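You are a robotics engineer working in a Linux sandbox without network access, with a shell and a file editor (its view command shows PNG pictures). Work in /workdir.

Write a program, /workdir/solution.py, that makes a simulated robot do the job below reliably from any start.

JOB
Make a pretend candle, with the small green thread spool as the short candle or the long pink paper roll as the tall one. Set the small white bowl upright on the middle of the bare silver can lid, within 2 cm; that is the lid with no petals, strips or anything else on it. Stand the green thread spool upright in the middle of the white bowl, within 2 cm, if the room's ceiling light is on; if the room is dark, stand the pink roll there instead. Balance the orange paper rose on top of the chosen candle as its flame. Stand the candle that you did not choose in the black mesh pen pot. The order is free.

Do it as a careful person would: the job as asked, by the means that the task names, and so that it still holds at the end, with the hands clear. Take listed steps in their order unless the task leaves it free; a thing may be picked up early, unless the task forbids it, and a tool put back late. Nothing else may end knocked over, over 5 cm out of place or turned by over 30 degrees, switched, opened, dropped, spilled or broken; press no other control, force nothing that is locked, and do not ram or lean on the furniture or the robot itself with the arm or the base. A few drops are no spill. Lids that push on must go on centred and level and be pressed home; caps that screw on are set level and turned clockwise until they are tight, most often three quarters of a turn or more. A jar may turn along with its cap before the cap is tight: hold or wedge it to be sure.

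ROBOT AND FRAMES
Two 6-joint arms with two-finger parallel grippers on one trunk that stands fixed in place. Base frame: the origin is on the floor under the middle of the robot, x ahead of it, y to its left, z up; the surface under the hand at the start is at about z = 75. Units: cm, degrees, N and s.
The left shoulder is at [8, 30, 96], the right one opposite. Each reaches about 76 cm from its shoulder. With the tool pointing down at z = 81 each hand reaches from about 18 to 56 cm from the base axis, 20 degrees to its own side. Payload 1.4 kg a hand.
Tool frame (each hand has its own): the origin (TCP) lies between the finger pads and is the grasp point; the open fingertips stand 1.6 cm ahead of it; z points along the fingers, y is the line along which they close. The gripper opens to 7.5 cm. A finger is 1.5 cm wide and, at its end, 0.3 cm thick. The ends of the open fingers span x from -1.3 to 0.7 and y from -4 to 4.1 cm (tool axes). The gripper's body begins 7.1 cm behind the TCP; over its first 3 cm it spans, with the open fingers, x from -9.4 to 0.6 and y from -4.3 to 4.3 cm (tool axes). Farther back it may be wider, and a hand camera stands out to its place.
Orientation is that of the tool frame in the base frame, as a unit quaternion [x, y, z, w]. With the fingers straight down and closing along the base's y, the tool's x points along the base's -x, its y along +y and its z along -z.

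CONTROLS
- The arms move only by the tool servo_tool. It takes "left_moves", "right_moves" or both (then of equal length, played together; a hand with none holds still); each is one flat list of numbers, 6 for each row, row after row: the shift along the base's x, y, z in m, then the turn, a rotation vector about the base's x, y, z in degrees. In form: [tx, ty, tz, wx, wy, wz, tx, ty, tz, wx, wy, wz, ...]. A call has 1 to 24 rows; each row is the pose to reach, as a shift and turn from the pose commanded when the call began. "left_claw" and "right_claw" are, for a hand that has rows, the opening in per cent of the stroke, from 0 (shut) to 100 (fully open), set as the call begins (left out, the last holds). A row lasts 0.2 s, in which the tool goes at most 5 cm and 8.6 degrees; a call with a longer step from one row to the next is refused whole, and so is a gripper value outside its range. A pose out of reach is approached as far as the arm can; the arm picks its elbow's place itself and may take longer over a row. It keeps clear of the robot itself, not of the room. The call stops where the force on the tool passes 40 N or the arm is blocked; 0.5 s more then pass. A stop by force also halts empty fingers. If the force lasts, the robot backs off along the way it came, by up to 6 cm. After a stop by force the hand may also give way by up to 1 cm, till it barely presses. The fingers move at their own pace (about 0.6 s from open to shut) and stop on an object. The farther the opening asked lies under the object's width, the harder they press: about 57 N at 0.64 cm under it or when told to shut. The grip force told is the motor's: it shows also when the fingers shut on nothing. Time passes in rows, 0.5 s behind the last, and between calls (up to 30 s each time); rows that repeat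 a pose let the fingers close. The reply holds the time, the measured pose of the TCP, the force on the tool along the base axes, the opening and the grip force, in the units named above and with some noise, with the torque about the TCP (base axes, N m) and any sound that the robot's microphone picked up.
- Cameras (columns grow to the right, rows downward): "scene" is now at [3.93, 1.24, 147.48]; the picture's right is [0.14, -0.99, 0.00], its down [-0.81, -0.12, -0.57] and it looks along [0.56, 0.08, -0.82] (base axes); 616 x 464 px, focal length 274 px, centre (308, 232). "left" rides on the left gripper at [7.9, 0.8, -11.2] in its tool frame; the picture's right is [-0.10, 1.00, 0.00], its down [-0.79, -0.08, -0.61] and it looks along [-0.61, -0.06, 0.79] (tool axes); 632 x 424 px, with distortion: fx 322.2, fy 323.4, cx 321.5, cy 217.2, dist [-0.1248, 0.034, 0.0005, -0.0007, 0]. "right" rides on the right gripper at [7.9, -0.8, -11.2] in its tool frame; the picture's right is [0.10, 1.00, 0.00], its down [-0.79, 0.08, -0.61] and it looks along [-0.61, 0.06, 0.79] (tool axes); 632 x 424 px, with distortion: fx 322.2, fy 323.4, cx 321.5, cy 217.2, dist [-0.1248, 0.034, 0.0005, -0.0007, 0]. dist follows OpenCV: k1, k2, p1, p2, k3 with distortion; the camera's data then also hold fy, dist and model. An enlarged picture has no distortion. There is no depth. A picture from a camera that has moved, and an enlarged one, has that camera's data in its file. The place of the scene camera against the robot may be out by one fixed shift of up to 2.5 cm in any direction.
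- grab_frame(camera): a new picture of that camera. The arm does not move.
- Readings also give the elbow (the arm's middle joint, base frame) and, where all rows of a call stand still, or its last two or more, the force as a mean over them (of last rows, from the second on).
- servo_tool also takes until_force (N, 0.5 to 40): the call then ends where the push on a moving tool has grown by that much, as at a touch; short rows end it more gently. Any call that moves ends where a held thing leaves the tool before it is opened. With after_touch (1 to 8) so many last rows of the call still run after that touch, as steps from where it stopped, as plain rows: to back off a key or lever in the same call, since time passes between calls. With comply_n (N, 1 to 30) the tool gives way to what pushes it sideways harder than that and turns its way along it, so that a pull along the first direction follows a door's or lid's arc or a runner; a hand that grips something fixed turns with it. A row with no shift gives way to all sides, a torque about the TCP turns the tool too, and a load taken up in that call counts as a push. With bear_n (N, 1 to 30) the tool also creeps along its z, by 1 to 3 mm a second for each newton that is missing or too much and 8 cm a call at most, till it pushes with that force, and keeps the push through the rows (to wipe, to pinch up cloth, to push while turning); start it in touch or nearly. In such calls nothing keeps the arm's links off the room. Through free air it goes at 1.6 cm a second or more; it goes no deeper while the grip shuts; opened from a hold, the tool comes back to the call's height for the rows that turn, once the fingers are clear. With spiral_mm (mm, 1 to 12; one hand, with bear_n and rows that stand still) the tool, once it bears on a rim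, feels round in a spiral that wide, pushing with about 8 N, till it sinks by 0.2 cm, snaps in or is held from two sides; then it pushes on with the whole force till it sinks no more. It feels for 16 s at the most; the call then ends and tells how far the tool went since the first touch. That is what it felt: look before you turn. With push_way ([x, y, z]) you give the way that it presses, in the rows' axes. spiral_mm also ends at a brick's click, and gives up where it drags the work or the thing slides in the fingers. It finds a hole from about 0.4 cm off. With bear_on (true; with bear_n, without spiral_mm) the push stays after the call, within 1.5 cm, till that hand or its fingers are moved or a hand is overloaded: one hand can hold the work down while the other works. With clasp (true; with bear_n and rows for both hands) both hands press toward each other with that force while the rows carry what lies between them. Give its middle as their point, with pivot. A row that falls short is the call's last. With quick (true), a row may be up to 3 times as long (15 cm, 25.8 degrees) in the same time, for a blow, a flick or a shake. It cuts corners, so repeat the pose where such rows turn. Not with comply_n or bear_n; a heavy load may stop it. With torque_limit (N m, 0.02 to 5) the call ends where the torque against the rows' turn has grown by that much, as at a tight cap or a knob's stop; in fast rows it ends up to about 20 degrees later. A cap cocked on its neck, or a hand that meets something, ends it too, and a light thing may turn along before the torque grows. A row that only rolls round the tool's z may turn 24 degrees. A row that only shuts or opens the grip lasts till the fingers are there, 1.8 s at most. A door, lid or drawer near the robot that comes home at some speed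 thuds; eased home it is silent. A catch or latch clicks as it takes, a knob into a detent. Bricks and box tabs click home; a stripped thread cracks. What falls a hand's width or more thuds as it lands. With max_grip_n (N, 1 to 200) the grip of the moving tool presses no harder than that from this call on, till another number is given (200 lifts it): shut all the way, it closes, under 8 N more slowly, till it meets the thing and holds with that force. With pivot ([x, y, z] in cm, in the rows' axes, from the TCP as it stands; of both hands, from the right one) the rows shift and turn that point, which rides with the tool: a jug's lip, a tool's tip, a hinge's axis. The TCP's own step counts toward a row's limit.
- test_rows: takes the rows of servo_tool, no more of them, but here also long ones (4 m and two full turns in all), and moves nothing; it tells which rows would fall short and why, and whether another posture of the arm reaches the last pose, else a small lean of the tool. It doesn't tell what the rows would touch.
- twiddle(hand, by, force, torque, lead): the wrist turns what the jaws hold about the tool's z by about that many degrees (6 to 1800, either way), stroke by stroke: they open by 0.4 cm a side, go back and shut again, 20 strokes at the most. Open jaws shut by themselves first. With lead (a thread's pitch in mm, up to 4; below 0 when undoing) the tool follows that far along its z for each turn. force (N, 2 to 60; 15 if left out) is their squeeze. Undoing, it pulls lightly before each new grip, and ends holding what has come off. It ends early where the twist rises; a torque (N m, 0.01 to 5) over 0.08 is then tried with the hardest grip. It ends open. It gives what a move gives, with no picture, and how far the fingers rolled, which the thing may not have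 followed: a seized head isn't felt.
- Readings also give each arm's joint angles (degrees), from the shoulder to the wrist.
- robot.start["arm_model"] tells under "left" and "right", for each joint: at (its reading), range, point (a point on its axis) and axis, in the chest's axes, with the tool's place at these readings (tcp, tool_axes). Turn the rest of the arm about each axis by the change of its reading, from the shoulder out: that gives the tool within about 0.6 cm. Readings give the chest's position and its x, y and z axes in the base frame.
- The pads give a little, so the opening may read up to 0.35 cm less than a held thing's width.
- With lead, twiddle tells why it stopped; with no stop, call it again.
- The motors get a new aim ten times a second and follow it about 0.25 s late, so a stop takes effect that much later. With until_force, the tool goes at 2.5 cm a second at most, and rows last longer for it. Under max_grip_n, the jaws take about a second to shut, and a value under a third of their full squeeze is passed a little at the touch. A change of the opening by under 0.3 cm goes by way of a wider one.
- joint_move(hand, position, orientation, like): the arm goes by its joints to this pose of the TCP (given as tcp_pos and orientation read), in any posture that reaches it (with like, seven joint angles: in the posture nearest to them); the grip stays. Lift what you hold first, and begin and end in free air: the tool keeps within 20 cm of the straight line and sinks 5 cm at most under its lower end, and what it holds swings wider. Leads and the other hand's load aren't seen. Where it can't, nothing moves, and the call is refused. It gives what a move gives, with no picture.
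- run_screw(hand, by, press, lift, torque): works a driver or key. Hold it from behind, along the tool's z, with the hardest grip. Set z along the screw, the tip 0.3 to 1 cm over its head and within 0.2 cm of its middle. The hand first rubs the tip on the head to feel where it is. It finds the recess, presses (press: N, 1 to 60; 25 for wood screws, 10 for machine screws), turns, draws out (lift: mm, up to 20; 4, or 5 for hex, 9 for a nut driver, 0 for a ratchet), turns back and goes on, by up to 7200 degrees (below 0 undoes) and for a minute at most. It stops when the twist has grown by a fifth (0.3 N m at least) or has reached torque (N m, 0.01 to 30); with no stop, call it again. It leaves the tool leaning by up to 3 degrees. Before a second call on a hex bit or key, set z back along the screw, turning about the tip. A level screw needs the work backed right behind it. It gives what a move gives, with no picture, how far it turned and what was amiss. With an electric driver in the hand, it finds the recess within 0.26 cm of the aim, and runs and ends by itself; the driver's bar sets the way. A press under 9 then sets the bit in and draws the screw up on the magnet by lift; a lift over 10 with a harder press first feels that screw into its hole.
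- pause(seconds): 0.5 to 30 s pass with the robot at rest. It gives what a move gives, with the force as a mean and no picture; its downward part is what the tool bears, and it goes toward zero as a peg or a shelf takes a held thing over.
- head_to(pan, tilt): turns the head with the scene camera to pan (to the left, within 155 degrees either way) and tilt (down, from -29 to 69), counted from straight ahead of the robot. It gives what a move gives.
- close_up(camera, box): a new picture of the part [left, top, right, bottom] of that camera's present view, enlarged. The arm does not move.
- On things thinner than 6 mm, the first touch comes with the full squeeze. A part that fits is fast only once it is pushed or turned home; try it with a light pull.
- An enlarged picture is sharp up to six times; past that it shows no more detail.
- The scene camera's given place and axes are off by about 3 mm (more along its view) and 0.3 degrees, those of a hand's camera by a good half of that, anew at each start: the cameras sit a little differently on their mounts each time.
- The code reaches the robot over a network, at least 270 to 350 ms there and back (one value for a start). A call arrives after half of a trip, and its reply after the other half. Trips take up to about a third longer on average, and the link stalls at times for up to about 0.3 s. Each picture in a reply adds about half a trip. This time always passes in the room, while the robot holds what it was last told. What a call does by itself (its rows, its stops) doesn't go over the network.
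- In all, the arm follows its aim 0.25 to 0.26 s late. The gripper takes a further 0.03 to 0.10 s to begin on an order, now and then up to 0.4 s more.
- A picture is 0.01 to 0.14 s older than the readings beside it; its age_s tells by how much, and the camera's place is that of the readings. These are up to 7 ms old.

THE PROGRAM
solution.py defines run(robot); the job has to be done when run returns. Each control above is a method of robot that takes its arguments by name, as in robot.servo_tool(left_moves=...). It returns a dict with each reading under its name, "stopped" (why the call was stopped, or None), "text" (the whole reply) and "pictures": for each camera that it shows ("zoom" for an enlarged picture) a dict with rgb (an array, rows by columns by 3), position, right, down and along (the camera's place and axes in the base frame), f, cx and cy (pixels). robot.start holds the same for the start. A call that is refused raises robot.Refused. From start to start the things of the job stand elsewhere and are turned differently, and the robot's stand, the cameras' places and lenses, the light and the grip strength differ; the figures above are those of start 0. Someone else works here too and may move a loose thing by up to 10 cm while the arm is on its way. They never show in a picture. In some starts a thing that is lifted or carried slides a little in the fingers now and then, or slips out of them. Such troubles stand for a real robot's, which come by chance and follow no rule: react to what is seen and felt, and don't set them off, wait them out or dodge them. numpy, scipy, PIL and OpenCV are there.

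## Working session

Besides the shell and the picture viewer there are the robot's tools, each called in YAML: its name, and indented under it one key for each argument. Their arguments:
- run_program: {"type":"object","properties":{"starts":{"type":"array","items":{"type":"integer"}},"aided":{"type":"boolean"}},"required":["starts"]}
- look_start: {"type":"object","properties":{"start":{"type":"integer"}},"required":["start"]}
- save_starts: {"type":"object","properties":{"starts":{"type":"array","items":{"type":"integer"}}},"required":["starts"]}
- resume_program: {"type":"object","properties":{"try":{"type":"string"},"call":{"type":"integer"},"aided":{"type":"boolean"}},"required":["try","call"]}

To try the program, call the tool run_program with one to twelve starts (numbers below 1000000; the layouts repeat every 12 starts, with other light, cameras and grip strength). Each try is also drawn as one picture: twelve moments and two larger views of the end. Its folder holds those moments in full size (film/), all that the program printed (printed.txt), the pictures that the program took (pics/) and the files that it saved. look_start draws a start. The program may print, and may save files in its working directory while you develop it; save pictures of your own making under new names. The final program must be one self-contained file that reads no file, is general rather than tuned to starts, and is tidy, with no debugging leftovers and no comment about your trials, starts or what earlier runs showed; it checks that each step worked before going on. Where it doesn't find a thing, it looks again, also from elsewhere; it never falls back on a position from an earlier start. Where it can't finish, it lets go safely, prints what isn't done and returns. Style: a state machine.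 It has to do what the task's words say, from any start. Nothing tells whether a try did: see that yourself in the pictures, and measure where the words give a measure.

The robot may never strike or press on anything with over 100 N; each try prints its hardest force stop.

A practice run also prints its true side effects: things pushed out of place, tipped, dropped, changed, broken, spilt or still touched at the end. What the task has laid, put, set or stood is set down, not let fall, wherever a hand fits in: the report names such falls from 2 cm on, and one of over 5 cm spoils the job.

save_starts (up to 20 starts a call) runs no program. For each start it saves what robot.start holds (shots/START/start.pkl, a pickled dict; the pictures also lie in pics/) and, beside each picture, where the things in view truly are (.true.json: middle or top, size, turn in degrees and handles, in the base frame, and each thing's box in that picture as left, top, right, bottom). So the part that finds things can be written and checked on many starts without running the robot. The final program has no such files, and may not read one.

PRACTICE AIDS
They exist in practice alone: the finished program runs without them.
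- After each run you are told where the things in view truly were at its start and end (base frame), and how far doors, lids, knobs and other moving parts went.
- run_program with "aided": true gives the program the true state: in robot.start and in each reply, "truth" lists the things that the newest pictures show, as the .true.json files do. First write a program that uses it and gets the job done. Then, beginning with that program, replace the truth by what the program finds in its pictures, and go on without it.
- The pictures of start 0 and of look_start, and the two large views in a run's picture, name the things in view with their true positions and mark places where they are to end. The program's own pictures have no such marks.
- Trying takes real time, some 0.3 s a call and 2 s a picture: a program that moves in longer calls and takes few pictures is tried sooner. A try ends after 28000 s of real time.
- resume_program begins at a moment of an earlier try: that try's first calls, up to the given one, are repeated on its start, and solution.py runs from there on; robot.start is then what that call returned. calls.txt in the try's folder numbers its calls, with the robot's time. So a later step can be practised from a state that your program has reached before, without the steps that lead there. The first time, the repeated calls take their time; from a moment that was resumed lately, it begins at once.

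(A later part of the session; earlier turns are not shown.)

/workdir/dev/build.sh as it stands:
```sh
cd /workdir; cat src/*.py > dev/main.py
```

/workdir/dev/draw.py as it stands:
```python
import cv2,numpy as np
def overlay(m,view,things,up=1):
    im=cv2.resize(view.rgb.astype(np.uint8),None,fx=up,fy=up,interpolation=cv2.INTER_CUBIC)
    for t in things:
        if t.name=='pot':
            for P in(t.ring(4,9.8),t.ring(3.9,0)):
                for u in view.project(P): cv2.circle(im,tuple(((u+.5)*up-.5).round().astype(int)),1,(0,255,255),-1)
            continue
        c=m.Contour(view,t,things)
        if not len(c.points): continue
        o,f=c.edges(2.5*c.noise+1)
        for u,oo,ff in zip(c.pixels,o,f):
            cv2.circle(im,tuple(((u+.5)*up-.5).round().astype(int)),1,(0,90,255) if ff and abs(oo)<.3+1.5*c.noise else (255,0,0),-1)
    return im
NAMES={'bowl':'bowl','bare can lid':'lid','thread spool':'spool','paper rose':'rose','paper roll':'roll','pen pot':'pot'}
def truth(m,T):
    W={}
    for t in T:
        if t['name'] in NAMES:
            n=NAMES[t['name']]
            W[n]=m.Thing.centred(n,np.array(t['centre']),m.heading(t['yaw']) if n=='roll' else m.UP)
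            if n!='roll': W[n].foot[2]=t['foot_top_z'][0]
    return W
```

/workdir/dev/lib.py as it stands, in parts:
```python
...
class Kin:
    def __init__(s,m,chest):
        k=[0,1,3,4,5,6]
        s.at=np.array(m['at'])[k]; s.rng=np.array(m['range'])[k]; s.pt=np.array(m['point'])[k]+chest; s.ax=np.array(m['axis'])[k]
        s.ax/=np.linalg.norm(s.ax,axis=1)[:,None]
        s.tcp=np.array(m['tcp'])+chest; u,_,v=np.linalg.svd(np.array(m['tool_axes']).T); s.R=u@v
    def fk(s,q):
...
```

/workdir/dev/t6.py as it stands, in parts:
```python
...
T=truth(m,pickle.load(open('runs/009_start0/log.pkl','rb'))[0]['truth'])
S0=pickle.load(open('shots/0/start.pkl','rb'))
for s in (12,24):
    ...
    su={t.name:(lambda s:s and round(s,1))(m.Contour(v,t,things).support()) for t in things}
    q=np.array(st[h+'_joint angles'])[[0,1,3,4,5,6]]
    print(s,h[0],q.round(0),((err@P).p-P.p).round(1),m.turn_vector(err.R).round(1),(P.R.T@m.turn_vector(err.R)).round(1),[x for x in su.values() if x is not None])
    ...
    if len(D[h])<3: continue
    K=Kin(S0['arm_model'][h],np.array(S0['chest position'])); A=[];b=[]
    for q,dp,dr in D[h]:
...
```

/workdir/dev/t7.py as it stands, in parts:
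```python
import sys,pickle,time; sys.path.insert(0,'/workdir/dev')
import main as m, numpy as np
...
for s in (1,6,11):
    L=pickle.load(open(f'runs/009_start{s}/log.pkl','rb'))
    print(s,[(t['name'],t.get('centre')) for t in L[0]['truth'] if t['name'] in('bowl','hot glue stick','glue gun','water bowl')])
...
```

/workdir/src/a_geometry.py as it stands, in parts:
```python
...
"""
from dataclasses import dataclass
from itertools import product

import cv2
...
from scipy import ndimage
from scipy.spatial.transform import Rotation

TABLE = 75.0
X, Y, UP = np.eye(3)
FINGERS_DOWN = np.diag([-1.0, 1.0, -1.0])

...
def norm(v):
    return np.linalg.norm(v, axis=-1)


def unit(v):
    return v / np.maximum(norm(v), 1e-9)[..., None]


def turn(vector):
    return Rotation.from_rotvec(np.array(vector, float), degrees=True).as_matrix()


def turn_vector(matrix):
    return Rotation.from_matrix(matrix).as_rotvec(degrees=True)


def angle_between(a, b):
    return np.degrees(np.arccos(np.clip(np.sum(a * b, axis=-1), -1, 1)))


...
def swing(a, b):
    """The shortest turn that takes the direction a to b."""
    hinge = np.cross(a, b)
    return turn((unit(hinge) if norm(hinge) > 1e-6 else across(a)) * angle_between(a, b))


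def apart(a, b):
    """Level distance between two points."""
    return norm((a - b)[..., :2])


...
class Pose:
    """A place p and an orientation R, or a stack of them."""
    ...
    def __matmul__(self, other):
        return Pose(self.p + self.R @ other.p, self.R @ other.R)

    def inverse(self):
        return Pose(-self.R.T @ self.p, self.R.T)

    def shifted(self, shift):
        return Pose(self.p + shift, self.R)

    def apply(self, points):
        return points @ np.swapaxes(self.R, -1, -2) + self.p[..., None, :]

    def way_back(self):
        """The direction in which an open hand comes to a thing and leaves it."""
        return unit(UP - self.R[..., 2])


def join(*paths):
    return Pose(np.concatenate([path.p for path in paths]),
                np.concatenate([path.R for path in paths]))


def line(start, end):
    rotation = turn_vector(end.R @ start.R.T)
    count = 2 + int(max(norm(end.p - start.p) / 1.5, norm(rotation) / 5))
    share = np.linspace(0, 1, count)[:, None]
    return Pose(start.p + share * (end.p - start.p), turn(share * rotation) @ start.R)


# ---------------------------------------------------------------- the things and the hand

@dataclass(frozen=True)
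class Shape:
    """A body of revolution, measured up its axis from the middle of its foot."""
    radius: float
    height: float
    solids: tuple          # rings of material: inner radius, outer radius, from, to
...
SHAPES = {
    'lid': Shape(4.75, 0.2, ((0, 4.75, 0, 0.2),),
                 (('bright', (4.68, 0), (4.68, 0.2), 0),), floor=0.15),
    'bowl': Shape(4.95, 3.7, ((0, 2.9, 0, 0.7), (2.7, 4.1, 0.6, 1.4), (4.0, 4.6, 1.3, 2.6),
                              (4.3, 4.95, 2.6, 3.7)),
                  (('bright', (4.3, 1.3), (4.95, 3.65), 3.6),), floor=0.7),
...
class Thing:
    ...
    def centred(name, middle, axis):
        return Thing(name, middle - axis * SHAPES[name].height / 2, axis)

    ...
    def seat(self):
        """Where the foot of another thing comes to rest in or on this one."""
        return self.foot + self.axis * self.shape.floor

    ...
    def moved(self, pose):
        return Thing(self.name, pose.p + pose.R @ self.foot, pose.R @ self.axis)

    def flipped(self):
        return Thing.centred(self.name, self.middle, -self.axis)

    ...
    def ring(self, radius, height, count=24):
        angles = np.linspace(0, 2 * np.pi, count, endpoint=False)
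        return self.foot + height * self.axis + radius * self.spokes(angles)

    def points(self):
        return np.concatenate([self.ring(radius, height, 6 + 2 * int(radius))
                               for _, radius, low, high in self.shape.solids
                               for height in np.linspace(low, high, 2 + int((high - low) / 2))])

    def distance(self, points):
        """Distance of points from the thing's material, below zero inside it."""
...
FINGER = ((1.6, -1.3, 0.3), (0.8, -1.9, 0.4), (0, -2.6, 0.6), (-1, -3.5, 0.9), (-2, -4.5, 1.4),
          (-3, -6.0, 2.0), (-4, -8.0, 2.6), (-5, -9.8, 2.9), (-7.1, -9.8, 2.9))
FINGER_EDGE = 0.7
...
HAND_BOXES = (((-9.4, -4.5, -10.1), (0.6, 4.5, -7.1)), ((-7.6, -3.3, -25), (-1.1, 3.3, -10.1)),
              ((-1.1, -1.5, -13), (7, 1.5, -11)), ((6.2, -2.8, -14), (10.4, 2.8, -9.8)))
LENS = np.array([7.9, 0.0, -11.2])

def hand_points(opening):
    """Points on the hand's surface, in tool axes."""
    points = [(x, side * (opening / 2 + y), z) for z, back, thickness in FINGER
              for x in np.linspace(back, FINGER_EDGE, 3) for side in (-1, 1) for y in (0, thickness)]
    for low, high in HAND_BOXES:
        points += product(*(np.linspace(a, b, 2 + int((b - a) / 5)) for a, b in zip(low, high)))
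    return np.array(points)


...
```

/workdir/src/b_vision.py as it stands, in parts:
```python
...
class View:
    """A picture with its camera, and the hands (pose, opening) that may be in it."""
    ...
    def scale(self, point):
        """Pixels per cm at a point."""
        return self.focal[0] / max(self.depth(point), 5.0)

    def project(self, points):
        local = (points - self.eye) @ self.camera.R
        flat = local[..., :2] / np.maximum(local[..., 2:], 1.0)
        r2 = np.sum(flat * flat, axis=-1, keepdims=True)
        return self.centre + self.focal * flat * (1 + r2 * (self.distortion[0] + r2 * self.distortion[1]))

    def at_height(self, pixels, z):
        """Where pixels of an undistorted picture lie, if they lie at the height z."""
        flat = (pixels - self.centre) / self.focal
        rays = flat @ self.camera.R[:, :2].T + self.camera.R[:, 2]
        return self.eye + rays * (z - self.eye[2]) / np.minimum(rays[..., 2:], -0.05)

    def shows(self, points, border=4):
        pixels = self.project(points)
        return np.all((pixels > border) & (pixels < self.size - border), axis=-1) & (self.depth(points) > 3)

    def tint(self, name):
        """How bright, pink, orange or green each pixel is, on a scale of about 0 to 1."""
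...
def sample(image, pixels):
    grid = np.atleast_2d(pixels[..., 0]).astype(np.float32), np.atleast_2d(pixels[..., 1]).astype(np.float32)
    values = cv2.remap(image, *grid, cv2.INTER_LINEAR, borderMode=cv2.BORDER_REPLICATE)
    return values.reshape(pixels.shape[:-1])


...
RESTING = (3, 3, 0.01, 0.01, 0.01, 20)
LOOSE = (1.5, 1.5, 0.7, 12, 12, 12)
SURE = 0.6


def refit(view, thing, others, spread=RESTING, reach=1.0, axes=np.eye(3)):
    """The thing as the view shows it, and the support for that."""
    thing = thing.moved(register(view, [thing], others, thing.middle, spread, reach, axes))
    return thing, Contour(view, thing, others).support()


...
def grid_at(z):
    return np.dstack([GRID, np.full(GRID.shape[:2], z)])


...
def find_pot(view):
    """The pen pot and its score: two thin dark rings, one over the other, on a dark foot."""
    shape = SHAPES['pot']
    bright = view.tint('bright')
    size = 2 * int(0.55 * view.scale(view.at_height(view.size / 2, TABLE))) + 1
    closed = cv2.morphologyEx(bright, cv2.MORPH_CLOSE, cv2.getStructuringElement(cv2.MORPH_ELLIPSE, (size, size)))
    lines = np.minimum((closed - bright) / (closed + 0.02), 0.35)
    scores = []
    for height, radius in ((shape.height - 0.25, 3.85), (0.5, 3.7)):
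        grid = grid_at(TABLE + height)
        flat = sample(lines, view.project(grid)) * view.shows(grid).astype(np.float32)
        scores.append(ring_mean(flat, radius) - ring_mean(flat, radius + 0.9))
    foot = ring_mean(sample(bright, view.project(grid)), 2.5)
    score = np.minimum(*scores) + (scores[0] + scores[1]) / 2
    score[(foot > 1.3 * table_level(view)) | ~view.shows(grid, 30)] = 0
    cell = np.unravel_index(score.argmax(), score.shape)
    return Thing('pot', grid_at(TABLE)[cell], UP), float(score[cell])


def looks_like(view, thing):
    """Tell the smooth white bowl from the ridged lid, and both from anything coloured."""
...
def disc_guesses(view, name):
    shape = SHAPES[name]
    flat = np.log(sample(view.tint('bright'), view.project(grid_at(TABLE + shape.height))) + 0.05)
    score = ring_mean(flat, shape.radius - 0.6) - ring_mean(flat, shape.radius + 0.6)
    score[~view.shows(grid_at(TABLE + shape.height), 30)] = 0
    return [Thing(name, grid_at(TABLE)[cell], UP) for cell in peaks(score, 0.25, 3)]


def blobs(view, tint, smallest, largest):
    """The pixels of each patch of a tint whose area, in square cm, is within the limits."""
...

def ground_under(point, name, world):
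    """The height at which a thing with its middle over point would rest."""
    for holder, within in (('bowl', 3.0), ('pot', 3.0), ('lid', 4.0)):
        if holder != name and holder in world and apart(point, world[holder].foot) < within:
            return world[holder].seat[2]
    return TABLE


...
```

View /workdir/pics/a.png

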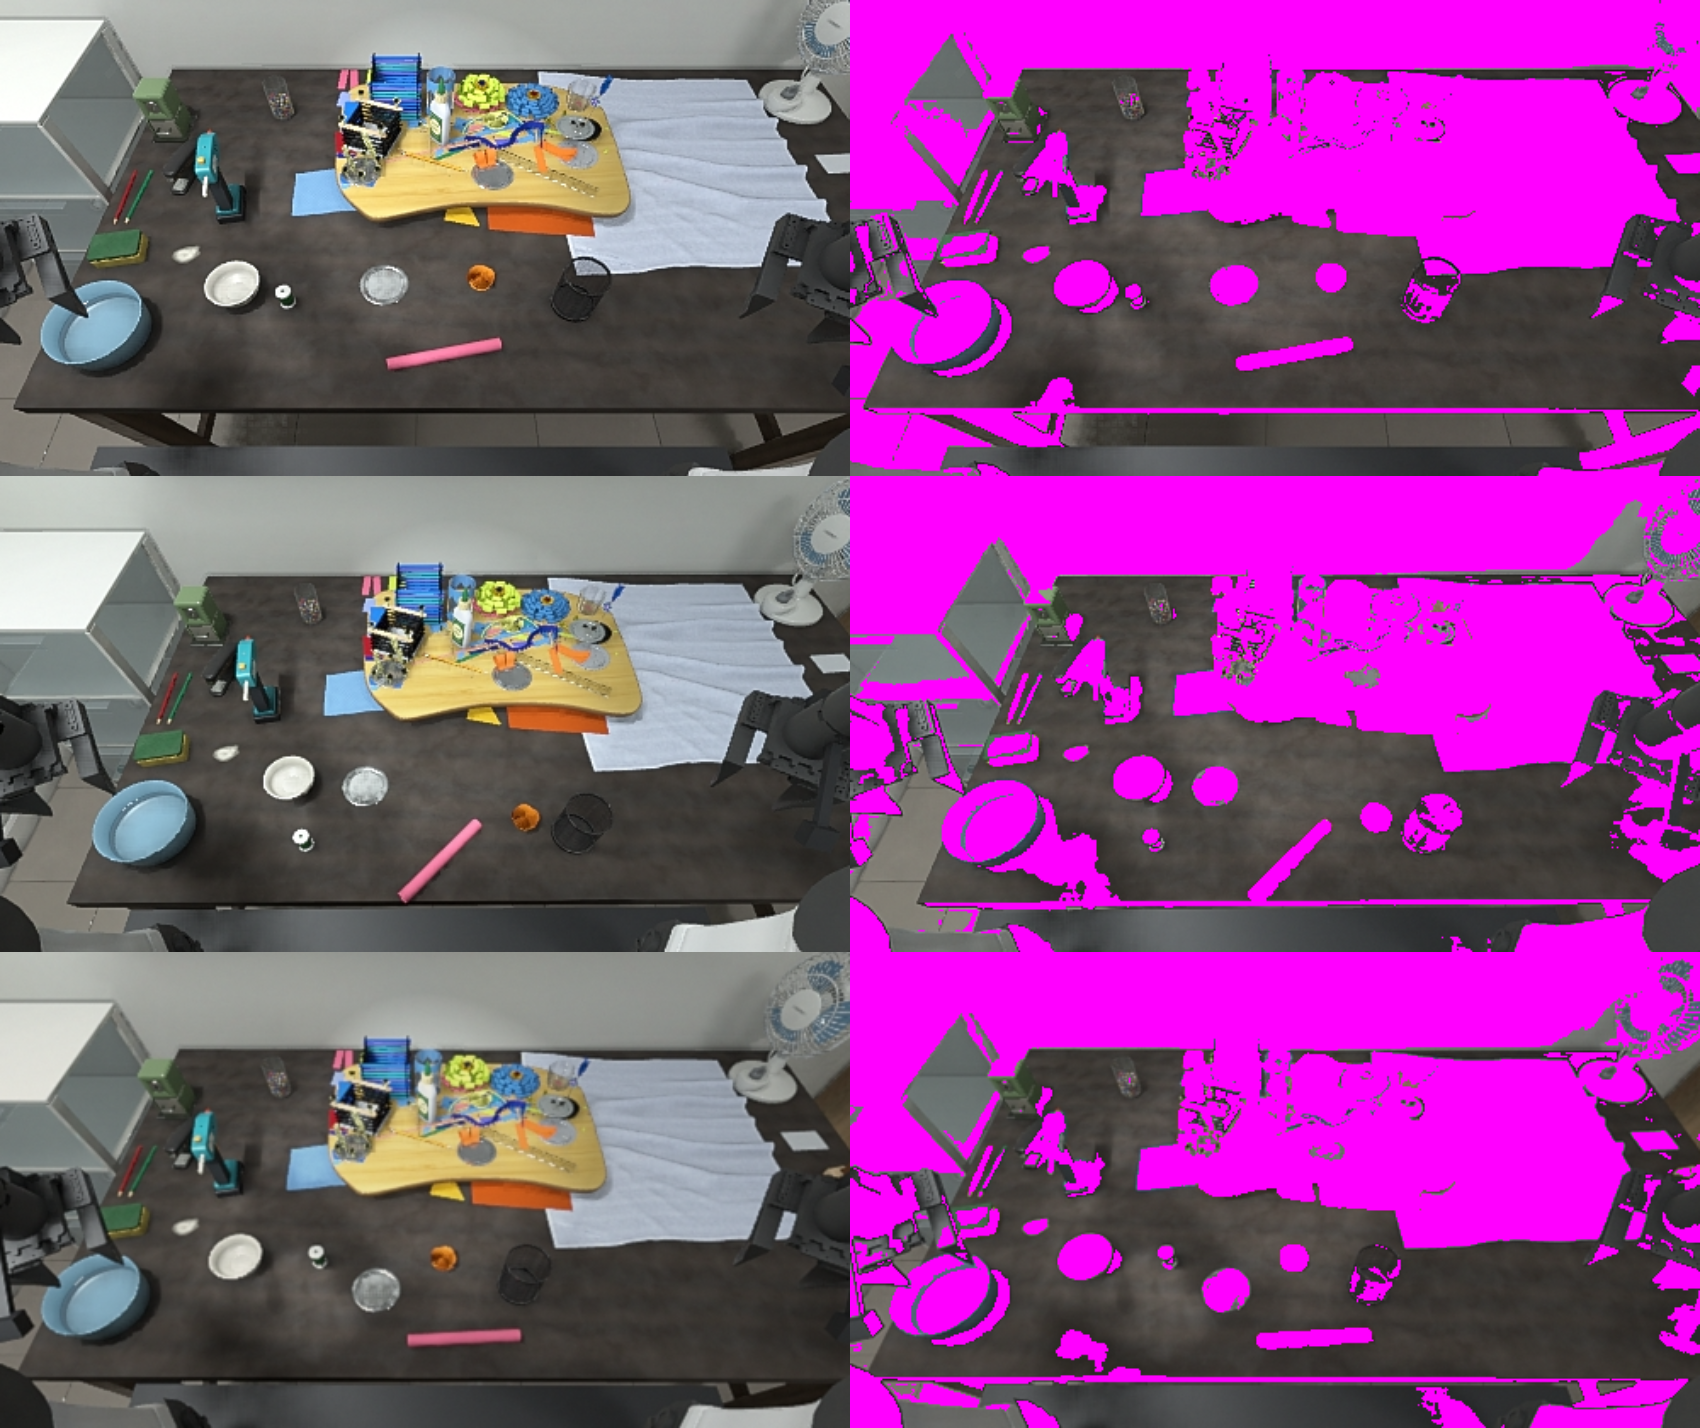

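```bash
cd /workdir; python3 - <<'E'
s=open('src/a_geometry.py').read()
s=s.replace("""from dataclasses import dataclass
from itertools import product
""","""from collections import Counter
from dataclasses import dataclass
from enum import Enum, auto
from itertools import product
""")
s=s.replace("from scipy.spatial.transform import Rotation\n","from scipy.spatial.transform import Rotation, Slerp\n")
s=s.replace("""def line(start, end):
    rotation = turn_vector(end.R @ start.R.T)
    count = 2 + int(max(norm(end.p - start.p) / 1.5, norm(rotation) / 5))
    share = np.linspace(0, 1, count)[:, None]
    return Pose(start.p + share * (end.p - start.p), turn(share * rotation) @ start.R)
""","""def line(start, end):
    rotation = turn_vector(end.R @ start.R.T)
    count = 2 + int(max(norm(end.p - start.p) / 1.5, norm(rotation) / 5))
    share = np.linspace(0, 1, count)[:, None]
    return Pose(start.p + share * (end.p - start.p), turn(share * rotation) @ start.R)


def pointing(yaw, tilt, lean=0):
    \"\"\"Fingers down, then tilted forward, leant to the left and turned about the vertical.\"\"\"
    return turn(UP * yaw) @ turn(X * lean) @ turn(Y * -tilt) @ FINGERS_DOWN


STILL = Pose(np.zeros(3), np.eye(3))
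""")
s=s.replace("""        return Pose(self.p + self.R @ other.p, self.R @ other.R)
""","""        return Pose(self.p + (self.R @ other.p[..., None])[..., 0], self.R @ other.R)
""")
s=s.replace("""    def flipped(self):""","""    def motion_to(self, other):
        R = swing(self.axis, other.axis)
        return Pose(other.foot - R @ self.foot, R)

    def flipped(self):""")
s=s.replace("""        return np.concatenate([self.ring(radius, height, 6 + 2 * int(radius))""","""        return np.concatenate([self.ring(radius, height, 4 + int(4 * radius))""")
i=s.index("def hand_points(opening):")
s=s[:i]+'''def hand_boxes(opening):
    boxes = list(HAND_BOXES)
    for (front, _, _), (z, back, thickness) in zip(FINGER, FINGER[1:]):
        for near in (opening / 2, -opening / 2 - thickness):
            boxes.append(((back, near, z), (FINGER_EDGE, near + thickness, front)))
    return np.array(boxes)


def corners(boxes):
    return np.array([corner for low, high in boxes for corner in product(*zip(low, high))])


def fingertip_drop(R):
    """How far the lowest fingertip corner lies below the TCP."""
    z, back, _ = FINGER[0]
    return max(-(R @ (x, 0, z))[2] for x in (back, FINGER_EDGE))


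def hand_gap(poses, opening, points):
    """For each pose, how near the hand comes to any of the points."""
    local = ((points - poses.p[:, None]) @ poses.R).astype(np.float32)
    nearest = np.full(len(local), np.inf)
    for low, high in hand_boxes(opening).astype(np.float32):
        outside = local - np.clip(local, low, high)
        nearest = np.minimum(nearest, np.einsum('npi,npi->np', outside, outside).min(axis=1))
    return np.sqrt(nearest)


def hand_hides(pose, opening, eye, points, margin):
    """Which points the hand at pose hides from eye."""
    into_tool = pose.inverse()
    eye, points = into_tool.apply(eye[None])[0], into_tool.apply(points)
    boxes = hand_boxes(opening)
    if norm(eye - LENS) < 3:
        boxes = np.delete(boxes, (2, 3), axis=0)
    walls = boxes + np.array([-margin, margin])[:, None]
    crossings = (walls - eye)[None] / (points - eye + 1e-9)[:, None, None]
    enter, leave = crossings.min(axis=2).max(axis=2), crossings.max(axis=2).min(axis=2)
    return np.any((enter < leave) & (enter < 1) & (leave > 0), axis=1)
'''
open('src/a_geometry.py','w').write(s)

s=open('src/b_vision.py').read()
s=s.replace('''        """Where pixels of an undistorted picture lie, if they lie at the height z."""
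        flat = (pixels - self.centre) / self.focal
''','''        """Where pixels lie, if they lie at the height z."""
        flat = bent = (pixels - self.centre) / self.focal
        for _ in range(4):
            flat = bent / self.bend(flat)
''')
s=s.replace('''        r2 = np.sum(flat * flat, axis=-1, keepdims=True)
        return self.centre + self.focal * flat * (1 + r2 * (self.distortion[0] + r2 * self.distortion[1]))
''','''        return self.centre + self.focal * flat * self.bend(flat)
''')
s=s.replace('''    def project(self, points):''','''    def bend(self, flat):
        r2 = np.sum(flat * flat, axis=-1, keepdims=True)
        return 1 + r2 * (self.distortion[0] + r2 * self.distortion[1])

    def project(self, points):''')
s=s.replace("((shape.height - 0.25, 3.85), (0.5, 3.7))","((shape.height - 0.5, 3.85), (0.3, 3.7))")
i=s.index("def ground_under(")
s=s[:i]+'''HOLDERS = {'lid': (), 'bowl': ('lid',), 'spool': ('bowl', 'pot', 'lid'),
           'roll': ('bowl', 'pot'), 'rose': ('spool', 'roll', 'bowl', 'lid')}


def resting(view, name, pixel, axis, world):
    """The ways in which the thing can rest on something with its middle at pixel."""
    shape = SHAPES[name]
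    rise = shape.height / 2 if abs(axis[2]) > 0.5 else shape.radius
    ways, on_table = [], True
    for holder in (world[holder] for holder in HOLDERS[name] if holder in world):
        middle = view.at_height(pixel, holder.seat[2] + rise)
        if holder.tilt < 20 and apart(middle, holder.seat) < max(holder.shape.radius - 1, 2.0):
            ways.append(Thing.centred(name, middle, axis))
        low = Thing.centred(name, view.at_height(pixel, TABLE + rise), axis)
        on_table &= holder.name == 'lid' or holder.distance(low.points()).min() > -0.3
        if holder.name == 'lid' and ways:
            on_table = False
    return ways + [Thing.centred(name, view.at_height(pixel, TABLE + rise), axis)] * bool(on_table)


def standing_rolls(view, pixels, world):
    """The ways in which a pink patch can be the roll standing in the bowl or the pot."""
    shape = SHAPES['roll']
    ways = []
    for holder in (world[holder] for holder in HOLDERS['roll'] if holder in world):
        along = unit(view.project(holder.seat + 10 * UP) - view.project(holder.seat))
        reach = pixels @ along
        tip = pixels[reach > reach.max() - 1.5 * shape.radius * view.scale(holder.seat)].mean(axis=0)
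        for lean in (0, 15, 27):
            top = view.at_height(tip, holder.seat[2] + shape.height * np.cos(np.radians(lean)))
            side = unit((top - holder.seat) * (1, 1, 0))
            axis = UP * np.cos(np.radians(lean)) + side * np.sin(np.radians(lean))
            roll = Thing('roll', top - axis * shape.height, axis)
            if apart(roll.foot, holder.seat) < 4:
                ways.append(roll)
    return ways


def guesses(view, name, world):
    """Poses in which the view may be showing the thing."""
    found = []
    if name in ('bowl', 'lid'):
        for disc in disc_guesses(view, name):
            found += resting(view, name, view.project(disc.middle), UP, world)
    elif name == 'roll':
        for pixels in blobs(view, 'pink', 6, 70):
            places = view.at_height(pixels, TABLE + SHAPES[name].radius)
            middle = places.mean(axis=0)
            axis = np.linalg.svd(places - middle, full_matrices=False)[2][0]
            ends = np.percentile((places - middle) @ axis, (1, 99))
            found += [Thing.centred(name, middle + axis * ends.mean(), axis), *standing_rolls(view, pixels, world)]
    elif name == 'rose':
        for pixels in blobs(view, 'orange', 7, 45):
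            found += resting(view, name, pixels.mean(axis=0), UP, world)
    else:
        for pixels in blobs(view, 'green', 0.4, 13):
            for axis in (UP, *map(heading, range(0, 180, 30))):
                found += resting(view, name, pixels.mean(axis=0), axis, world)
    return found


def find(views, name, world):
    """Search the views for a thing; None if none of them shows it for sure."""
    if name == 'pot':
        pot, score = max(map(find_pot, views), key=lambda result: result[1])
        return pot if score > 0.15 else None
    best, best_support = None, SURE
    others = list(world.values())
    for view in views:
        for guess in [world.get(name), *guesses(view, name, world)]:
            if guess is None:
                continue
            standing = name == 'roll' and guess.tilt < 45
            thing, support = refit(view, guess, others, STANDING if standing else RESTING, 1.5)
            if support is None or not view.shows(thing.points(), 2).all():
                continue
            covered = name == 'lid' and 'bowl' in world and apart(thing.foot, world['bowl'].foot) < 7
            if name in ('bowl', 'lid') and not covered and not looks_like(view, thing):
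                continue
            if support > best_support:
                best, best_support = thing, support
    return best


def height_error(views, things):
    """How much too high the views' camera is taken to be, judged by how large things look."""
    errors = []
    for thing in things:
        for view in views:
            if view.shows(thing.points()).all():
                fitted, _ = refit(view, thing, things, (5, 5, 5, 0.01, 0.01, 20))
                errors.append(fitted.middle[2] - thing.middle[2] - BLUR_GAIN)
    return float(np.clip(np.mean(errors), -2.5, 2.5)) if errors else 0.0


def clutter_map(view, things):
    """The pixels of a view that show something other than bare table and the job's things."""
    patch = view.project(grid_at(TABLE)[48:160:4, 120:-120:4])
    level = np.median(sample(view.tint('bright'), patch))
    mask = ((view.tint('bright') > 1.65 * level) | (view.tint('colourful') > 0.3)).astype(np.uint8)
    pixels = np.stack(np.meshgrid(*map(np.arange, view.size)), axis=-1)
    mask[view.at_height(pixels, TABLE)[..., 0] < TABLE_EDGE + 4] = 0
    for thing in things:
        hull = cv2.convexHull(view.project(thing.points()).astype(np.int32))
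        cv2.fillConvexPoly(mask, hull, 0)
        cv2.polylines(mask, [hull], True, 0, 7)
    return cv2.GaussianBlur(cv2.dilate(mask, np.ones((9, 9))).astype(np.float32), (0, 0), 3)
'''
s=s.replace("SURE = 0.6\n","STANDING = (1.5, 1.5, 0.01, 5, 5, 5)\nSURE = 0.6\nBLUR_GAIN = 1.0     # blur makes things look this much nearer to the head camera\n")
open('src/b_vision.py','w').write(s)
s=open('src/a_geometry.py').read()
s=s.replace("TABLE = 75.0\n","TABLE = 75.0\nTABLE_EDGE = 24.0\n")
open('src/a_geometry.py','w').write(s)
E
cat > src/c_arms.py <<'E'


# ---------------------------------------------------------------- the arms

STROKE = 7.5


class Trouble(Exception):
    """A step did not go as it should."""


class Kinematics:
    """Joint angles for tool poses and back, from the robot's own model of an arm."""

    def __init__(self, model, chest):
        moving = [low < high for low, high in model['range']]
        self.rest, self.limits, points, axes = (np.array(model[key])[moving]
                                                for key in ('at', 'range', 'point', 'axis'))
        self.points, self.axes = points + chest, unit(axes)
        self.home = Pose(np.add(model['tcp'], chest),
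                         Rotation.from_matrix(np.transpose(model['tool_axes'])).as_matrix())
        pillar, shoulder, elbow, knuckle, side, spindle = self.points
        wrist = spindle + self.axes[5] * ((side - spindle) @ self.axes[5])
        self.wrist = self.home.inverse().apply(wrist[None])
        self.root = np.append(pillar[:2], shoulder[2])
        self.links = norm(np.diff([self.root, shoulder, elbow, knuckle, wrist], axis=0))
        self.signs = np.sign(np.sum(self.axes * [UP, Y, Y, Y, X, UP], axis=1))
        self.rest_bends = self.bends(self.home[None])[0]

    def bends(self, poses):
        """The turn at each joint, counted from an arm that points straight up."""
        offset, upper, fore, last = self.links
        wrist = poses.apply(self.wrist)[:, 0] - self.root
        azimuth = np.arctan2(wrist[:, 1], wrist[:, 0])
        local = turn(np.degrees(-azimuth)[:, None] * UP) @ poses.R @ FINGERS_DOWN
        pitch = np.arctan2(local[:, 0, 2], local[:, 2, 2])
        side = np.arcsin(np.clip(-local[:, 1, 2], -1, 1))
        roll = np.arctan2(local[:, 1, 0], local[:, 1, 1])
        out = norm(wrist[:, :2]) + last * np.sin(pitch) - offset
        up = wrist[:, 2] + last * np.cos(pitch)
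        elbow = np.arccos(np.clip((out ** 2 + up ** 2 - upper ** 2 - fore ** 2) / (2 * upper * fore), -1, 1))
        shoulder = np.arctan2(out, up) - np.arctan2(fore * np.sin(elbow), upper + fore * np.cos(elbow))
        return np.degrees(np.column_stack([azimuth, shoulder, elbow, pitch - shoulder - elbow, side, roll]))

    def margin(self, bends):
        """Degrees left to the nearest joint limit or to a stretched elbow."""
        angles = self.rest + self.signs * (bends - self.rest_bends)
        room = np.minimum(angles - self.limits[:, 0], self.limits[:, 1] - angles)
        return np.minimum(room.min(axis=1), bends[:, 2] - 15)

    def poses(self, bends):
        result = STILL
        for point, axis, change in zip(self.points, self.axes, (self.signs * (bends - self.rest_bends)).T):
            R = turn(np.outer(change, axis))
            result = result @ Pose(point - R @ point, R)
        return result @ self.home


class Arm:
    """One arm, with poses in the frame in which the head camera sees the table."""

    def __init__(self, robot, side):
        self.robot, self.side = robot, side
        self.readings = robot.start
        self.kinematics = Kinematics(robot.start['arm_model'][side], robot.start['chest position'])
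        self.error = STILL      # shift of the hand and its turn about the TCP, against the readings
        self.doubt = 2.5        # how far that shift may be off
        self.hold = None        # the thing in the fingers, in tool axes

    @property
    def read(self):
        return Pose(np.array(self.readings[f'{self.side}_tcp_pos']),
                    Rotation.from_quat(self.readings[f'{self.side}_orientation']).as_matrix())

    @property
    def pose(self):
        return Pose(self.read.p + self.error.p, self.error.R @ self.read.R)

    @property
    def opening(self):
        return self.readings[f'{self.side}_gripper_width']

    @property
    def held(self):
        return self.hold.moved(self.pose)

    def correct(self, motion):
        true = motion @ self.pose
        self.error = Pose(true.p - self.read.p, true.R @ self.read.R.T)

    def bends(self, poses):
        return self.kinematics.bends(Pose(poses.p - self.error.p, self.error.R.T @ poses.R))

    def sweep(self, start, end):
        """The path on which all joints turn evenly from start to end."""
        first, last = self.bends(join(start[None], end[None]))
        share = np.linspace(0, 1, 3 + int(np.abs(last - first).max() / 3))[:, None]
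        path = self.kinematics.poses(first + share * (last - first))
        path = Pose(path.p + self.error.p, self.error.R @ path.R)
        return path.shifted((1 - share) * (start.p - path.p[0]) + share * (end.p - path.p[-1]))

    def servo(self, shifts, rotations, **options):
        rows = np.column_stack([np.atleast_2d(shifts) / 100, np.atleast_2d(rotations)])
        self.readings = self.robot.servo_tool(**{f'{self.side}_moves': rows.ravel().tolist()}, **options)
        if self.readings['stopped']:
            raise Trouble(f"the {self.side} arm was stopped: {self.readings['stopped']}")

    def follow(self, path, pace=2.5):
        """Move along a path with a soft start and stop, at pace cm a row."""
        path = join(self.pose[None], path[1:])
        turns = norm(turn_vector(path.R[1:] @ np.swapaxes(path.R[:-1], 1, 2)))
        effort = np.append(0, np.cumsum(np.maximum(norm(np.diff(path.p, axis=0)) / pace, turns / 6) + 1e-6))
        count = int(np.ceil(1.35 * effort[-1]))
        time = np.arange(1, count + 1) / count
        times = effort[-1] * np.minimum(time - 0.3 * np.sin(2 * np.pi * time) / (2 * np.pi), 1)
        rows = Pose(np.column_stack([np.interp(times, effort, column) for column in path.p.T]),
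                    Slerp(effort, Rotation.from_matrix(path.R))(times).as_matrix())
        origin = path[0]
        for first in range(0, count, 24):
            part = rows[first:first + 24]
            self.servo(part.p - origin.p, turn_vector(part.R @ origin.R.T))
            origin = part[-1]
        self.doubt = min(max(self.doubt, 1.0), self.doubt + 0.1 * effort[-1])

    def go(self, goal, tolerance=0.5, pace=1.5):
        """Go straight to goal, making up for the soft joints."""
        for _ in range(5):
            if norm(goal.p - self.pose.p) < tolerance and norm(turn_vector(goal.R @ self.pose.R.T)) < 2:
                return
            self.follow(line(self.pose, goal), pace)
        if norm(goal.p - self.pose.p) > tolerance + 1:
            raise Trouble(f'the {self.side} hand did not get to its place')

    def lower(self, goal, beyond):
        """Sink in short steps over goal. Return how high above it the hand met something, or None."""
        lag = 0.0
        while self.pose.p[2] > goal.p[2] - beyond:
            before = self.pose
            shift = np.append(np.clip(0.6 * (goal.p - before.p)[:2], -0.3, 0.3), -0.3)
            self.servo(shift, np.zeros(3))
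            lag = max(lag + self.pose.p[2] - before.p[2] - shift[2] - 0.04, 0)
            if lag > 0.3:
                return self.pose.p[2] - goal.p[2]
        return None

    def set_fingers(self, opening, force=15):
        claw = float(np.clip(100 * opening / STROKE, 0, 100))
        self.servo(np.zeros(3), np.zeros(3), max_grip_n=force, **{f'{self.side}_claw': claw})
E
cat > src/d_planner.py <<'E'


# ---------------------------------------------------------------- planning

@dataclass(frozen=True)
class Grip:
    opening: float      # of the fingers on the way in and out
    force: float
    widths: tuple       # the opening lies between these when the thing is held


GRIPS = {'bowl': Grip(3.6, 30, (0.2, 1.3)), 'spool': Grip(5.2, 15, (2.0, 3.1)),
         'rose': Grip(7.5, 10, (3.6, 5.7)), 'roll': Grip(4.6, 15, (1.5, 2.5))}
HOVER = 6.0             # how far back from a thing the open hand stops to look
SPINS = turn(np.arange(0, 360, 10)[:, None] * UP)
BODY = corners(HAND_BOXES)
PLATFORM = np.array([17.0, 95.0])   # x and z of the front upper edge of the robot's platform


def spun(pose, thing):
    """The pose at every angle round the vertical through the thing."""
    return Pose(thing.middle - SPINS @ thing.middle, SPINS) @ pose


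def grasps(thing):
    """Ways to hold the thing: a cost, and the stack of hand poses that hold it in that way."""
    if thing.tilt > 45:
        yield from lying_grasps(thing)
        return
    for tilt in (0, 10, 20, 30, 40, 50):
        cost = 0.004 * (tilt - 15) ** 2
        if thing.name == 'bowl':
            for side in (-1, 1):
                rim = Pose(thing.foot + (0, side * 4.6, 3.1), pointing(0, tilt, -15 * side))
                yield 2 * cost, spun(rim, thing)
        else:
            R = pointing(0, tilt)
            height = {'spool': 3.1, 'rose': fingertip_drop(R) + 0.4, 'roll': thing.shape.height - 1.5}[thing.name]
            yield cost, spun(Pose(thing.foot + height * thing.axis, R), thing)


def lying_grasps(thing):
    offsets = (-6, -4.5, -3, 0, 3, 4.5, 6) if thing.name == 'roll' else (0,)
    yaw = np.degrees(np.arctan2(thing.axis[1], thing.axis[0]))
    for way, offset, tilt in product((0, 180), offsets, (-30, -20, -10, 0, 15, 30, 45)):
        R = pointing(yaw + way, tilt)
        contact = thing.middle + offset * thing.axis
        rise = fingertip_drop(R) + 0.3 - thing.shape.radius
        yield 0.002 * tilt ** 2, Pose(contact + rise * UP, R)[None]


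def headroom(thing, others):
    """How far the thing must rise to be well clear of what it stands in."""
    rims = [other.foot[2] + other.shape.height for other in others
            if other.name in ('bowl', 'pot') and apart(other.foot, thing.foot) < other.shape.radius]
    return 3.5 + max([0, *(rim - thing.foot[2] for rim in rims)])


@dataclass
class Plan:
    arm: Arm
    thing: Thing        # as it rests now
    goal: Thing         # as it is to rest
    pick: Pose
    cost: float


class Planner:
    """Chooses hand poses and paths that the arms reach without touching anything."""

    def __init__(self, things, view, clutter):
        self.things, self.view, self.clutter = things, view, clutter

    def others(self, name):
        return [thing for thing in self.things if thing.name != name]

    def gap(self, poses, opening, others):
        """For each pose, how near the hand comes to the things, the table and the platform."""
        body = poses.apply(BODY)
        gaps = [body[..., 2].min(axis=1) - TABLE - 1, (body[..., ::2] - PLATFORM).max(axis=2).min(axis=1)]
        near = [thing.points() for thing in others if apart(thing.middle, poses.p).min() < 32]
        if near:
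            gaps.append(hand_gap(poses, opening, np.concatenate(near)))
        return np.min(gaps, axis=0)

    def exposure(self, poses):
        """For each pose, how much of the hand is low down where the head camera saw clutter."""
        points = poses.apply(np.vstack([BODY, np.zeros((8, 3))]))
        low = np.clip((TABLE + 18 - points[..., 2]) / 18, 0, 1)
        return np.mean(low * sample(self.clutter, self.view.project(points)), axis=1)

    def rate(self, arm, poses, thing):
        """The cost of taking or leaving the thing at each pose; infinite where it cannot be done."""
        others = self.others(thing.name)
        stages = [poses, poses.shifted(HOVER * poses.way_back()), poses.shifted(headroom(thing, others) * UP)]
        bends = [arm.bends(stage) for stage in stages]
        margin = np.min([arm.kinematics.margin(stage) for stage in bends], axis=0)
        costs = np.full(len(margin), np.inf)
        reached = margin > 3
        if reached.any():
            gap = np.min([self.gap(stage[reached], GRIPS[thing.name].opening, others) for stage in stages[:2]], axis=0)
            costs[reached] = (np.where(gap > 0.25, 3 * np.maximum(3 - gap, 0) ** 2, np.inf)
                              + 0.04 * np.maximum(18 - margin[reached], 0) ** 2
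                              + 0.0003 * np.sum(bends[0][reached, 4:] ** 2, axis=1)
                              + 40 * self.exposure(poses[reached]))
        return costs

    def placing(self, arm, pose, thing, goal):
        """The cost, the hand pose and the thing's end for bringing it to goal, held from pose."""
        best = np.inf, None, thing
        for way in [thing] + [thing.flipped()] * bool(thing.tilt > 45):
            poses = spun(way.motion_to(goal) @ pose, goal)
            swung = norm(turn_vector(poses.R @ pose.R.T))
            costs = self.rate(arm, poses, goal) + 0.01 * swung
            if costs.min() < best[0]:
                best = costs.min(), poses[costs.argmin()], way
        return best

    def transfer(self, arms, thing, goal):
        """The best plan for bringing a thing to goal, or None."""
        picks = []
        for arm, (cost, poses) in product(arms, list(grasps(thing))):
            costs = cost + self.rate(arm, poses, thing)
            picks.append((costs.min(), arm, poses[costs.argmin()]))
        best = Plan(None, thing, goal, None, np.inf)
        for cost, arm, pick in sorted(picks, key=lambda item: item[0]):
            if cost >= best.cost:
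                break
            cost += self.placing(arm, pick, thing, goal)[0]
            if cost < best.cost:
                best = Plan(arm, thing, goal, pick, cost)
        return best if best.arm else None

    def free_spots(self, thing, axis, near):
        """Poses for the thing on bare table with room round them, the nearest first."""
        shape = thing.shape
        rise = shape.height / 2 if axis[2] > 0.5 else shape.radius
        spots = [Thing.centred(thing.name, np.array([x, y, TABLE + rise]), axis)
                 for x, y in product(range(32, 52, 3), range(-24, 25, 3))]
        for spot in sorted(spots, key=lambda spot: apart(spot.middle, near)):
            points = spot.points()
            if (all(other.distance(points).min() > 3.5 for other in self.others(thing.name))
                    and points[:, 0].min() > TABLE_EDGE + 4
                    and sample(self.clutter, self.view.project(points)).max() < 0.2):
                yield spot

    def route(self, arm, goal):
        """Paths up, across and down that take the hand to goal, no higher than it needs to be."""
        others = self.others(arm.hold and arm.hold.name)

        def gaps(poses):
            result = self.gap(poses, arm.opening, others)
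            if arm.hold:
                load = poses.apply(arm.hold.points())
                distances = [load[..., 2] - TABLE, *(thing.distance(load) for thing in others)]
                result = np.minimum(result, np.min(distances, axis=(0, 2)))
            return result

        best, best_cost = None, np.inf
        for rise, fall in sorted(product((0, 3, 6, 10, 15, 21), repeat=2), key=sum):
            if rise + fall >= best_cost:
                break
            start, end = arm.pose.shifted(rise * UP), goal.shifted(fall * UP)
            if arm.kinematics.margin(arm.bends(join(start[None], end[None]))).min() < -2 and rise + fall:
                continue
            legs = [line(arm.pose, start), arm.sweep(start, end), line(end, goal)]
            path = join(*legs)
            ends = np.minimum(norm(path.p - arm.pose.p), norm(path.p - goal.p))
            gap = gaps(path)
            short = np.max(np.minimum(3.0, min(gap[0], gap[-1]) + 0.3 * ends) - gap)
            cost = rise + fall + 30 * short + 60 * self.exposure(legs[1]).mean()
            if cost < best_cost and gap.min() > min(0.3, gap[0] - 0.1):
                best, best_cost = [leg for leg, size in zip(legs, (rise, 1, fall)) if size], cost
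        if best is None:
            raise Trouble(f'the {arm.side} hand has no free way')
        return best
E
cat > dev/t8.py <<'E'
import sys,pickle,time; sys.path.insert(0,'/workdir/dev')
import main as m, numpy as np
from draw import *
np.set_printoptions(suppress=True,linewidth=200)
class Rb: start=pickle.load(open('shots/0/start.pkl','rb'))
arms=[m.Arm(Rb,s) for s in('left','right')]
# kinematics check
from scipy.spatial.transform import Rotation as Rot
err=[]
for e in pickle.load(open('runs/006_start12/log.pkl','rb'))+pickle.load(open('runs/007_start0/log.pkl','rb')):
  for a in arms:
    a.readings=e['state']; k=a.kinematics; b=k.bends(a.read[None]); q=k.rest+k.signs*(b-k.rest_bends)
    err.append(np.r_[q[0]-np.array(e['state'][a.side+'_joint angles'])[[0,1,3,4,5,6]],k.poses(b).p[0]-a.read.p])
print(np.abs(err).max(0).round(2))
for a in arms:a.readings=Rb.start
def desc(a,P):
    z=P.R[:,2]; b=a.bends(P[None]); return f"{a.side[0]} tilt{m.angle_between(z,-m.UP):.0f} side{b[0,4]:.0f} roll{b[0,5]:.0f} m{a.kinematics.margin(b)[0]:.0f} z{P.p[2]:.0f}"
for s in range(12):
    L=pickle.load(open(f'runs/009_start{s}/log.pkl','rb')); W=truth(m,L[0]['truth'])
    V=[m.View(e['pic'],m.STILL) for e in L if e['tag']=='tile']; F={}
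    for n in('pot','lid','bowl','spool','rose','roll'): F[n]=m.find(V,n,F)
    v=m.View(L[0]['pic'],m.STILL); cl=m.clutter_map(v,F.values()); W=F
    print(s,'dz',round(m.height_error(V,[F['bowl'],F['roll']]),1))
    for n,h in(('bowl','lid'),('spool','bowl'),('rose','spool'),('roll','pot')):
        t0=time.time(); P=m.Planner(list(W.values()),v,cl); g=m.Thing(n,W[h].seat,m.UP); p=P.transfer(arms,W[n],g)
        if not p: print('  ',n,'NO PLAN'); W[n]=g; continue
        c,pl,way=P.placing(p.arm,p.pick,W[n],g)
        print('  ',n,round(p.cost,1),desc(p.arm,p.pick),'g%.1f'%P.gap(p.pick[None],m.GRIPS[n].opening,P.others(n))[0],'->',desc(p.arm,pl),'g%.1f'%P.gap(pl[None],m.GRIPS[n].opening,P.others(n))[0],round(time.time()-t0,1))
        W[n]=g
E
sh dev/build.sh; python3 dev/t8.py
```

```text
[0.13 0.87 1.65 0.9  0.19 0.21 0.   0.   0.  ]
0 dz 0.1
   bowl 6.6 l tilt25 side-15 roll3 m61 z78 g6.8 -> l tilt25 side-7 roll22 m64 z78 g1.6 0.4
   spool 12.6 l tilt30 side1 roll2 m46 z78 g4.0 -> l tilt30 side4 roll7 m65 z79 g1.0 0.3
   rose 9.9 l tilt30 side7 roll12 m18 z77 g1.9 -> l tilt30 side-2 roll-3 m62 z82 g1.9 0.2
   roll 5.1 l tilt0 side-0 roll-85 m21 z77 g8.0 -> l tilt90 side0 roll-0 m41 z90 g4.0 1.5
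1 dz -0.9
   bowl 8.2 l tilt18 side18 roll31 m31 z78 g4.3 -> l tilt18 side12 roll-15 m43 z78 g1.6 0.3
   spool 13.0 l tilt30 side-2 roll-3 m54 z78 g5.4 -> l tilt30 side4 roll7 m63 z79 g1.0 0.3
   rose 5.6 r tilt30 side4 roll7 m67 z77 g3.8 -> r tilt30 side5 roll9 m23 z82 g1.9 0.4
   roll 3.1 r tilt10 side-7 roll45 m27 z77 g6.5 -> r tilt80 side32 roll6 m18 z92 g3.9 1.2
2 dz -0.6
   bowl 6.7 l tilt25 side4 roll-29 m60 z78 g3.1 -> l tilt25 side6 roll-25 m48 z78 g1.6 0.4
   spool 12.6 r tilt30 side-0 roll-0 m32 z78 g4.3 -> r tilt30 side10 roll18 m68 z79 g1.0 0.2
   rose 4.4 r tilt20 side-1 roll-3 m69 z77 g4.4 -> r tilt20 side-7 roll-21 m50 z82 g1.9 0.2
   roll 2.8 r tilt10 side-4 roll26 m29 z77 g6.4 -> r tilt80 side-47 roll-11 m18 z92 g4.4 1.1
3 dz -0.3
   bowl 6.7 l tilt18 side11 roll-21 m52 z78 g3.0 -> l tilt18 side17 roll15 m46 z78 g1.6 0.3
   spool 13.9 l tilt30 side-25 roll-55 m29 z78 g5.1 -> l tilt30 side3 roll6 m54 z79 g1.0 0.2
   rose 5.8 l tilt30 side-13 roll-24 m33 z77 g2.8 -> l tilt30 side-2 roll-4 m56 z82 g1.9 0.2
   roll 4.7 l tilt0 side-0 roll-33 m19 z77 g6.9 -> l tilt90 side0 roll0 m32 z89 g2.5 1.0
4 dz -0.2
   bowl 6.7 l tilt18 side15 roll-0 m58 z78 g3.4 -> l tilt18 side16 roll7 m44 z78 g1.6 0.2
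   spool 13.5 l tilt30 side-19 roll-36 m29 z78 g4.1 -> l tilt30 side-1 roll-2 m65 z79 g1.0 0.2
   rose 4.5 l tilt20 side-1 roll-3 m30 z77 g6.3 -> l tilt20 side-1 roll-2 m58 z82 g1.9 0.2
   roll 2.7 l tilt0 side-0 roll72 m37 z77 g3.6 -> l tilt90 side10 roll0 m29 z92 g5.5 1.2
5 dz -0.9
   bowl 6.8 l tilt18 side15 roll-3 m49 z78 g4.9 -> l tilt18 side13 roll-13 m54 z78 g1.6 0.2
   spool 13.2 r tilt30 side11 roll19 m32 z78 g4.1 -> r tilt30 side3 roll6 m40 z79 g1.0 0.3
   rose 5.2 r tilt30 side-5 roll-8 m69 z77 g3.3 -> r tilt30 side-13 roll-23 m34 z82 g1.9 0.3
   roll 2.8 r tilt20 side-15 roll47 m36 z77 g4.7 -> r tilt70 side8 roll3 m18 z92 g6.0 1.1
6 dz -0.5
   bowl 6.8 l tilt18 side15 roll-4 m60 z78 g3.4 -> l tilt18 side17 roll15 m42 z78 g1.6 0.2
   spool 12.7 r tilt30 side-2 roll-3 m29 z78 g4.2 -> r tilt30 side2 roll3 m35 z79 g1.0 0.2
   rose 12.3 l tilt40 side-33 roll-50 m17 z77 g1.9 -> l tilt40 side-3 roll-4 m51 z82 g1.9 0.2
   roll 1.0 l tilt0 side-0 roll10 m29 z77 g5.2 -> l tilt90 side-13 roll-0 m30 z90 g4.0 1.1
7 dz -0.7
   bowl 6.7 l tilt25 side5 roll-27 m64 z78 g4.5 -> l tilt25 side11 roll-13 m71 z78 g1.6 0.4
   spool 12.7 l tilt30 side2 roll3 m49 z78 g4.8 -> l tilt30 side0 roll1 m67 z79 g1.0 0.3
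   rose 4.3 l tilt20 side-2 roll-5 m19 z77 g3.5 -> l tilt20 side0 roll1 m57 z82 g1.9 0.2
   roll 2.5 r tilt10 side-1 roll4 m34 z77 g6.5 -> r tilt80 side-40 roll-8 m18 z92 g5.2 0.5
8 dz -0.3
   bowl 6.9 l tilt25 side7 roll-23 m62 z78 g3.1 -> l tilt25 side9 roll-18 m53 z78 g1.6 0.2
   spool 12.9 l tilt30 side3 roll4 m39 z78 g5.4 -> l tilt30 side-3 roll-6 m51 z79 g1.0 0.2
   rose 4.9 r tilt20 side2 roll6 m60 z77 g6.8 -> r tilt20 side-7 roll-19 m58 z82 g1.9 0.3
   roll 4.7 r tilt10 side-10 roll73 m39 z77 g3.5 -> r tilt80 side-51 roll-13 m18 z89 g3.4 1.0
9 dz -0.5
   bowl 6.7 l tilt25 side14 roll-4 m66 z78 g4.6 -> l tilt25 side9 roll-18 m55 z78 g1.6 0.3
   spool 12.9 r tilt30 side7 roll12 m57 z78 g3.1 -> r tilt30 side1 roll1 m62 z79 g1.0 0.2
   rose 4.3 l tilt20 side-4 roll-10 m22 z77 g3.3 -> l tilt20 side-2 roll-6 m63 z82 g1.9 0.2
   roll 5.8 r tilt10 side-10 roll97 m21 z77 g3.9 -> r tilt80 side-33 roll-7 m17 z92 g4.5 0.9
10 dz -0.7
   bowl 6.6 l tilt25 side-16 roll1 m38 z78 g4.4 -> l tilt25 side-6 roll25 m69 z78 g1.6 0.4
   spool 13.1 r tilt30 side12 roll21 m62 z78 g5.0 -> r tilt30 side4 roll7 m49 z79 g1.0 0.3
   rose 5.0 r tilt20 side-1 roll-3 m65 z77 g4.0 -> r tilt20 side-5 roll-13 m23 z82 g1.9 0.2
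   roll 3.8 r tilt20 side10 roll-30 m26 z77 g4.7 -> r tilt70 side54 roll31 m19 z89 g3.2 1.0
11 dz -0.0
   bowl 6.6 l tilt18 side11 roll-19 m61 z78 g3.9 -> l tilt18 side18 roll23 m45 z78 g1.6 0.2
   spool 12.7 l tilt30 side2 roll3 m52 z78 g3.2 -> l tilt30 side7 roll13 m50 z79 g1.0 0.3
   rose 4.7 r tilt20 side-1 roll-3 m61 z77 g2.9 -> r tilt20 side-7 roll-20 m39 z82 g1.9 0.4
   roll 9.1 r tilt10 side-6 roll36 m41 z77 g1.7 -> r tilt80 side58 roll16 m12 z89 g3.4 1.3
```

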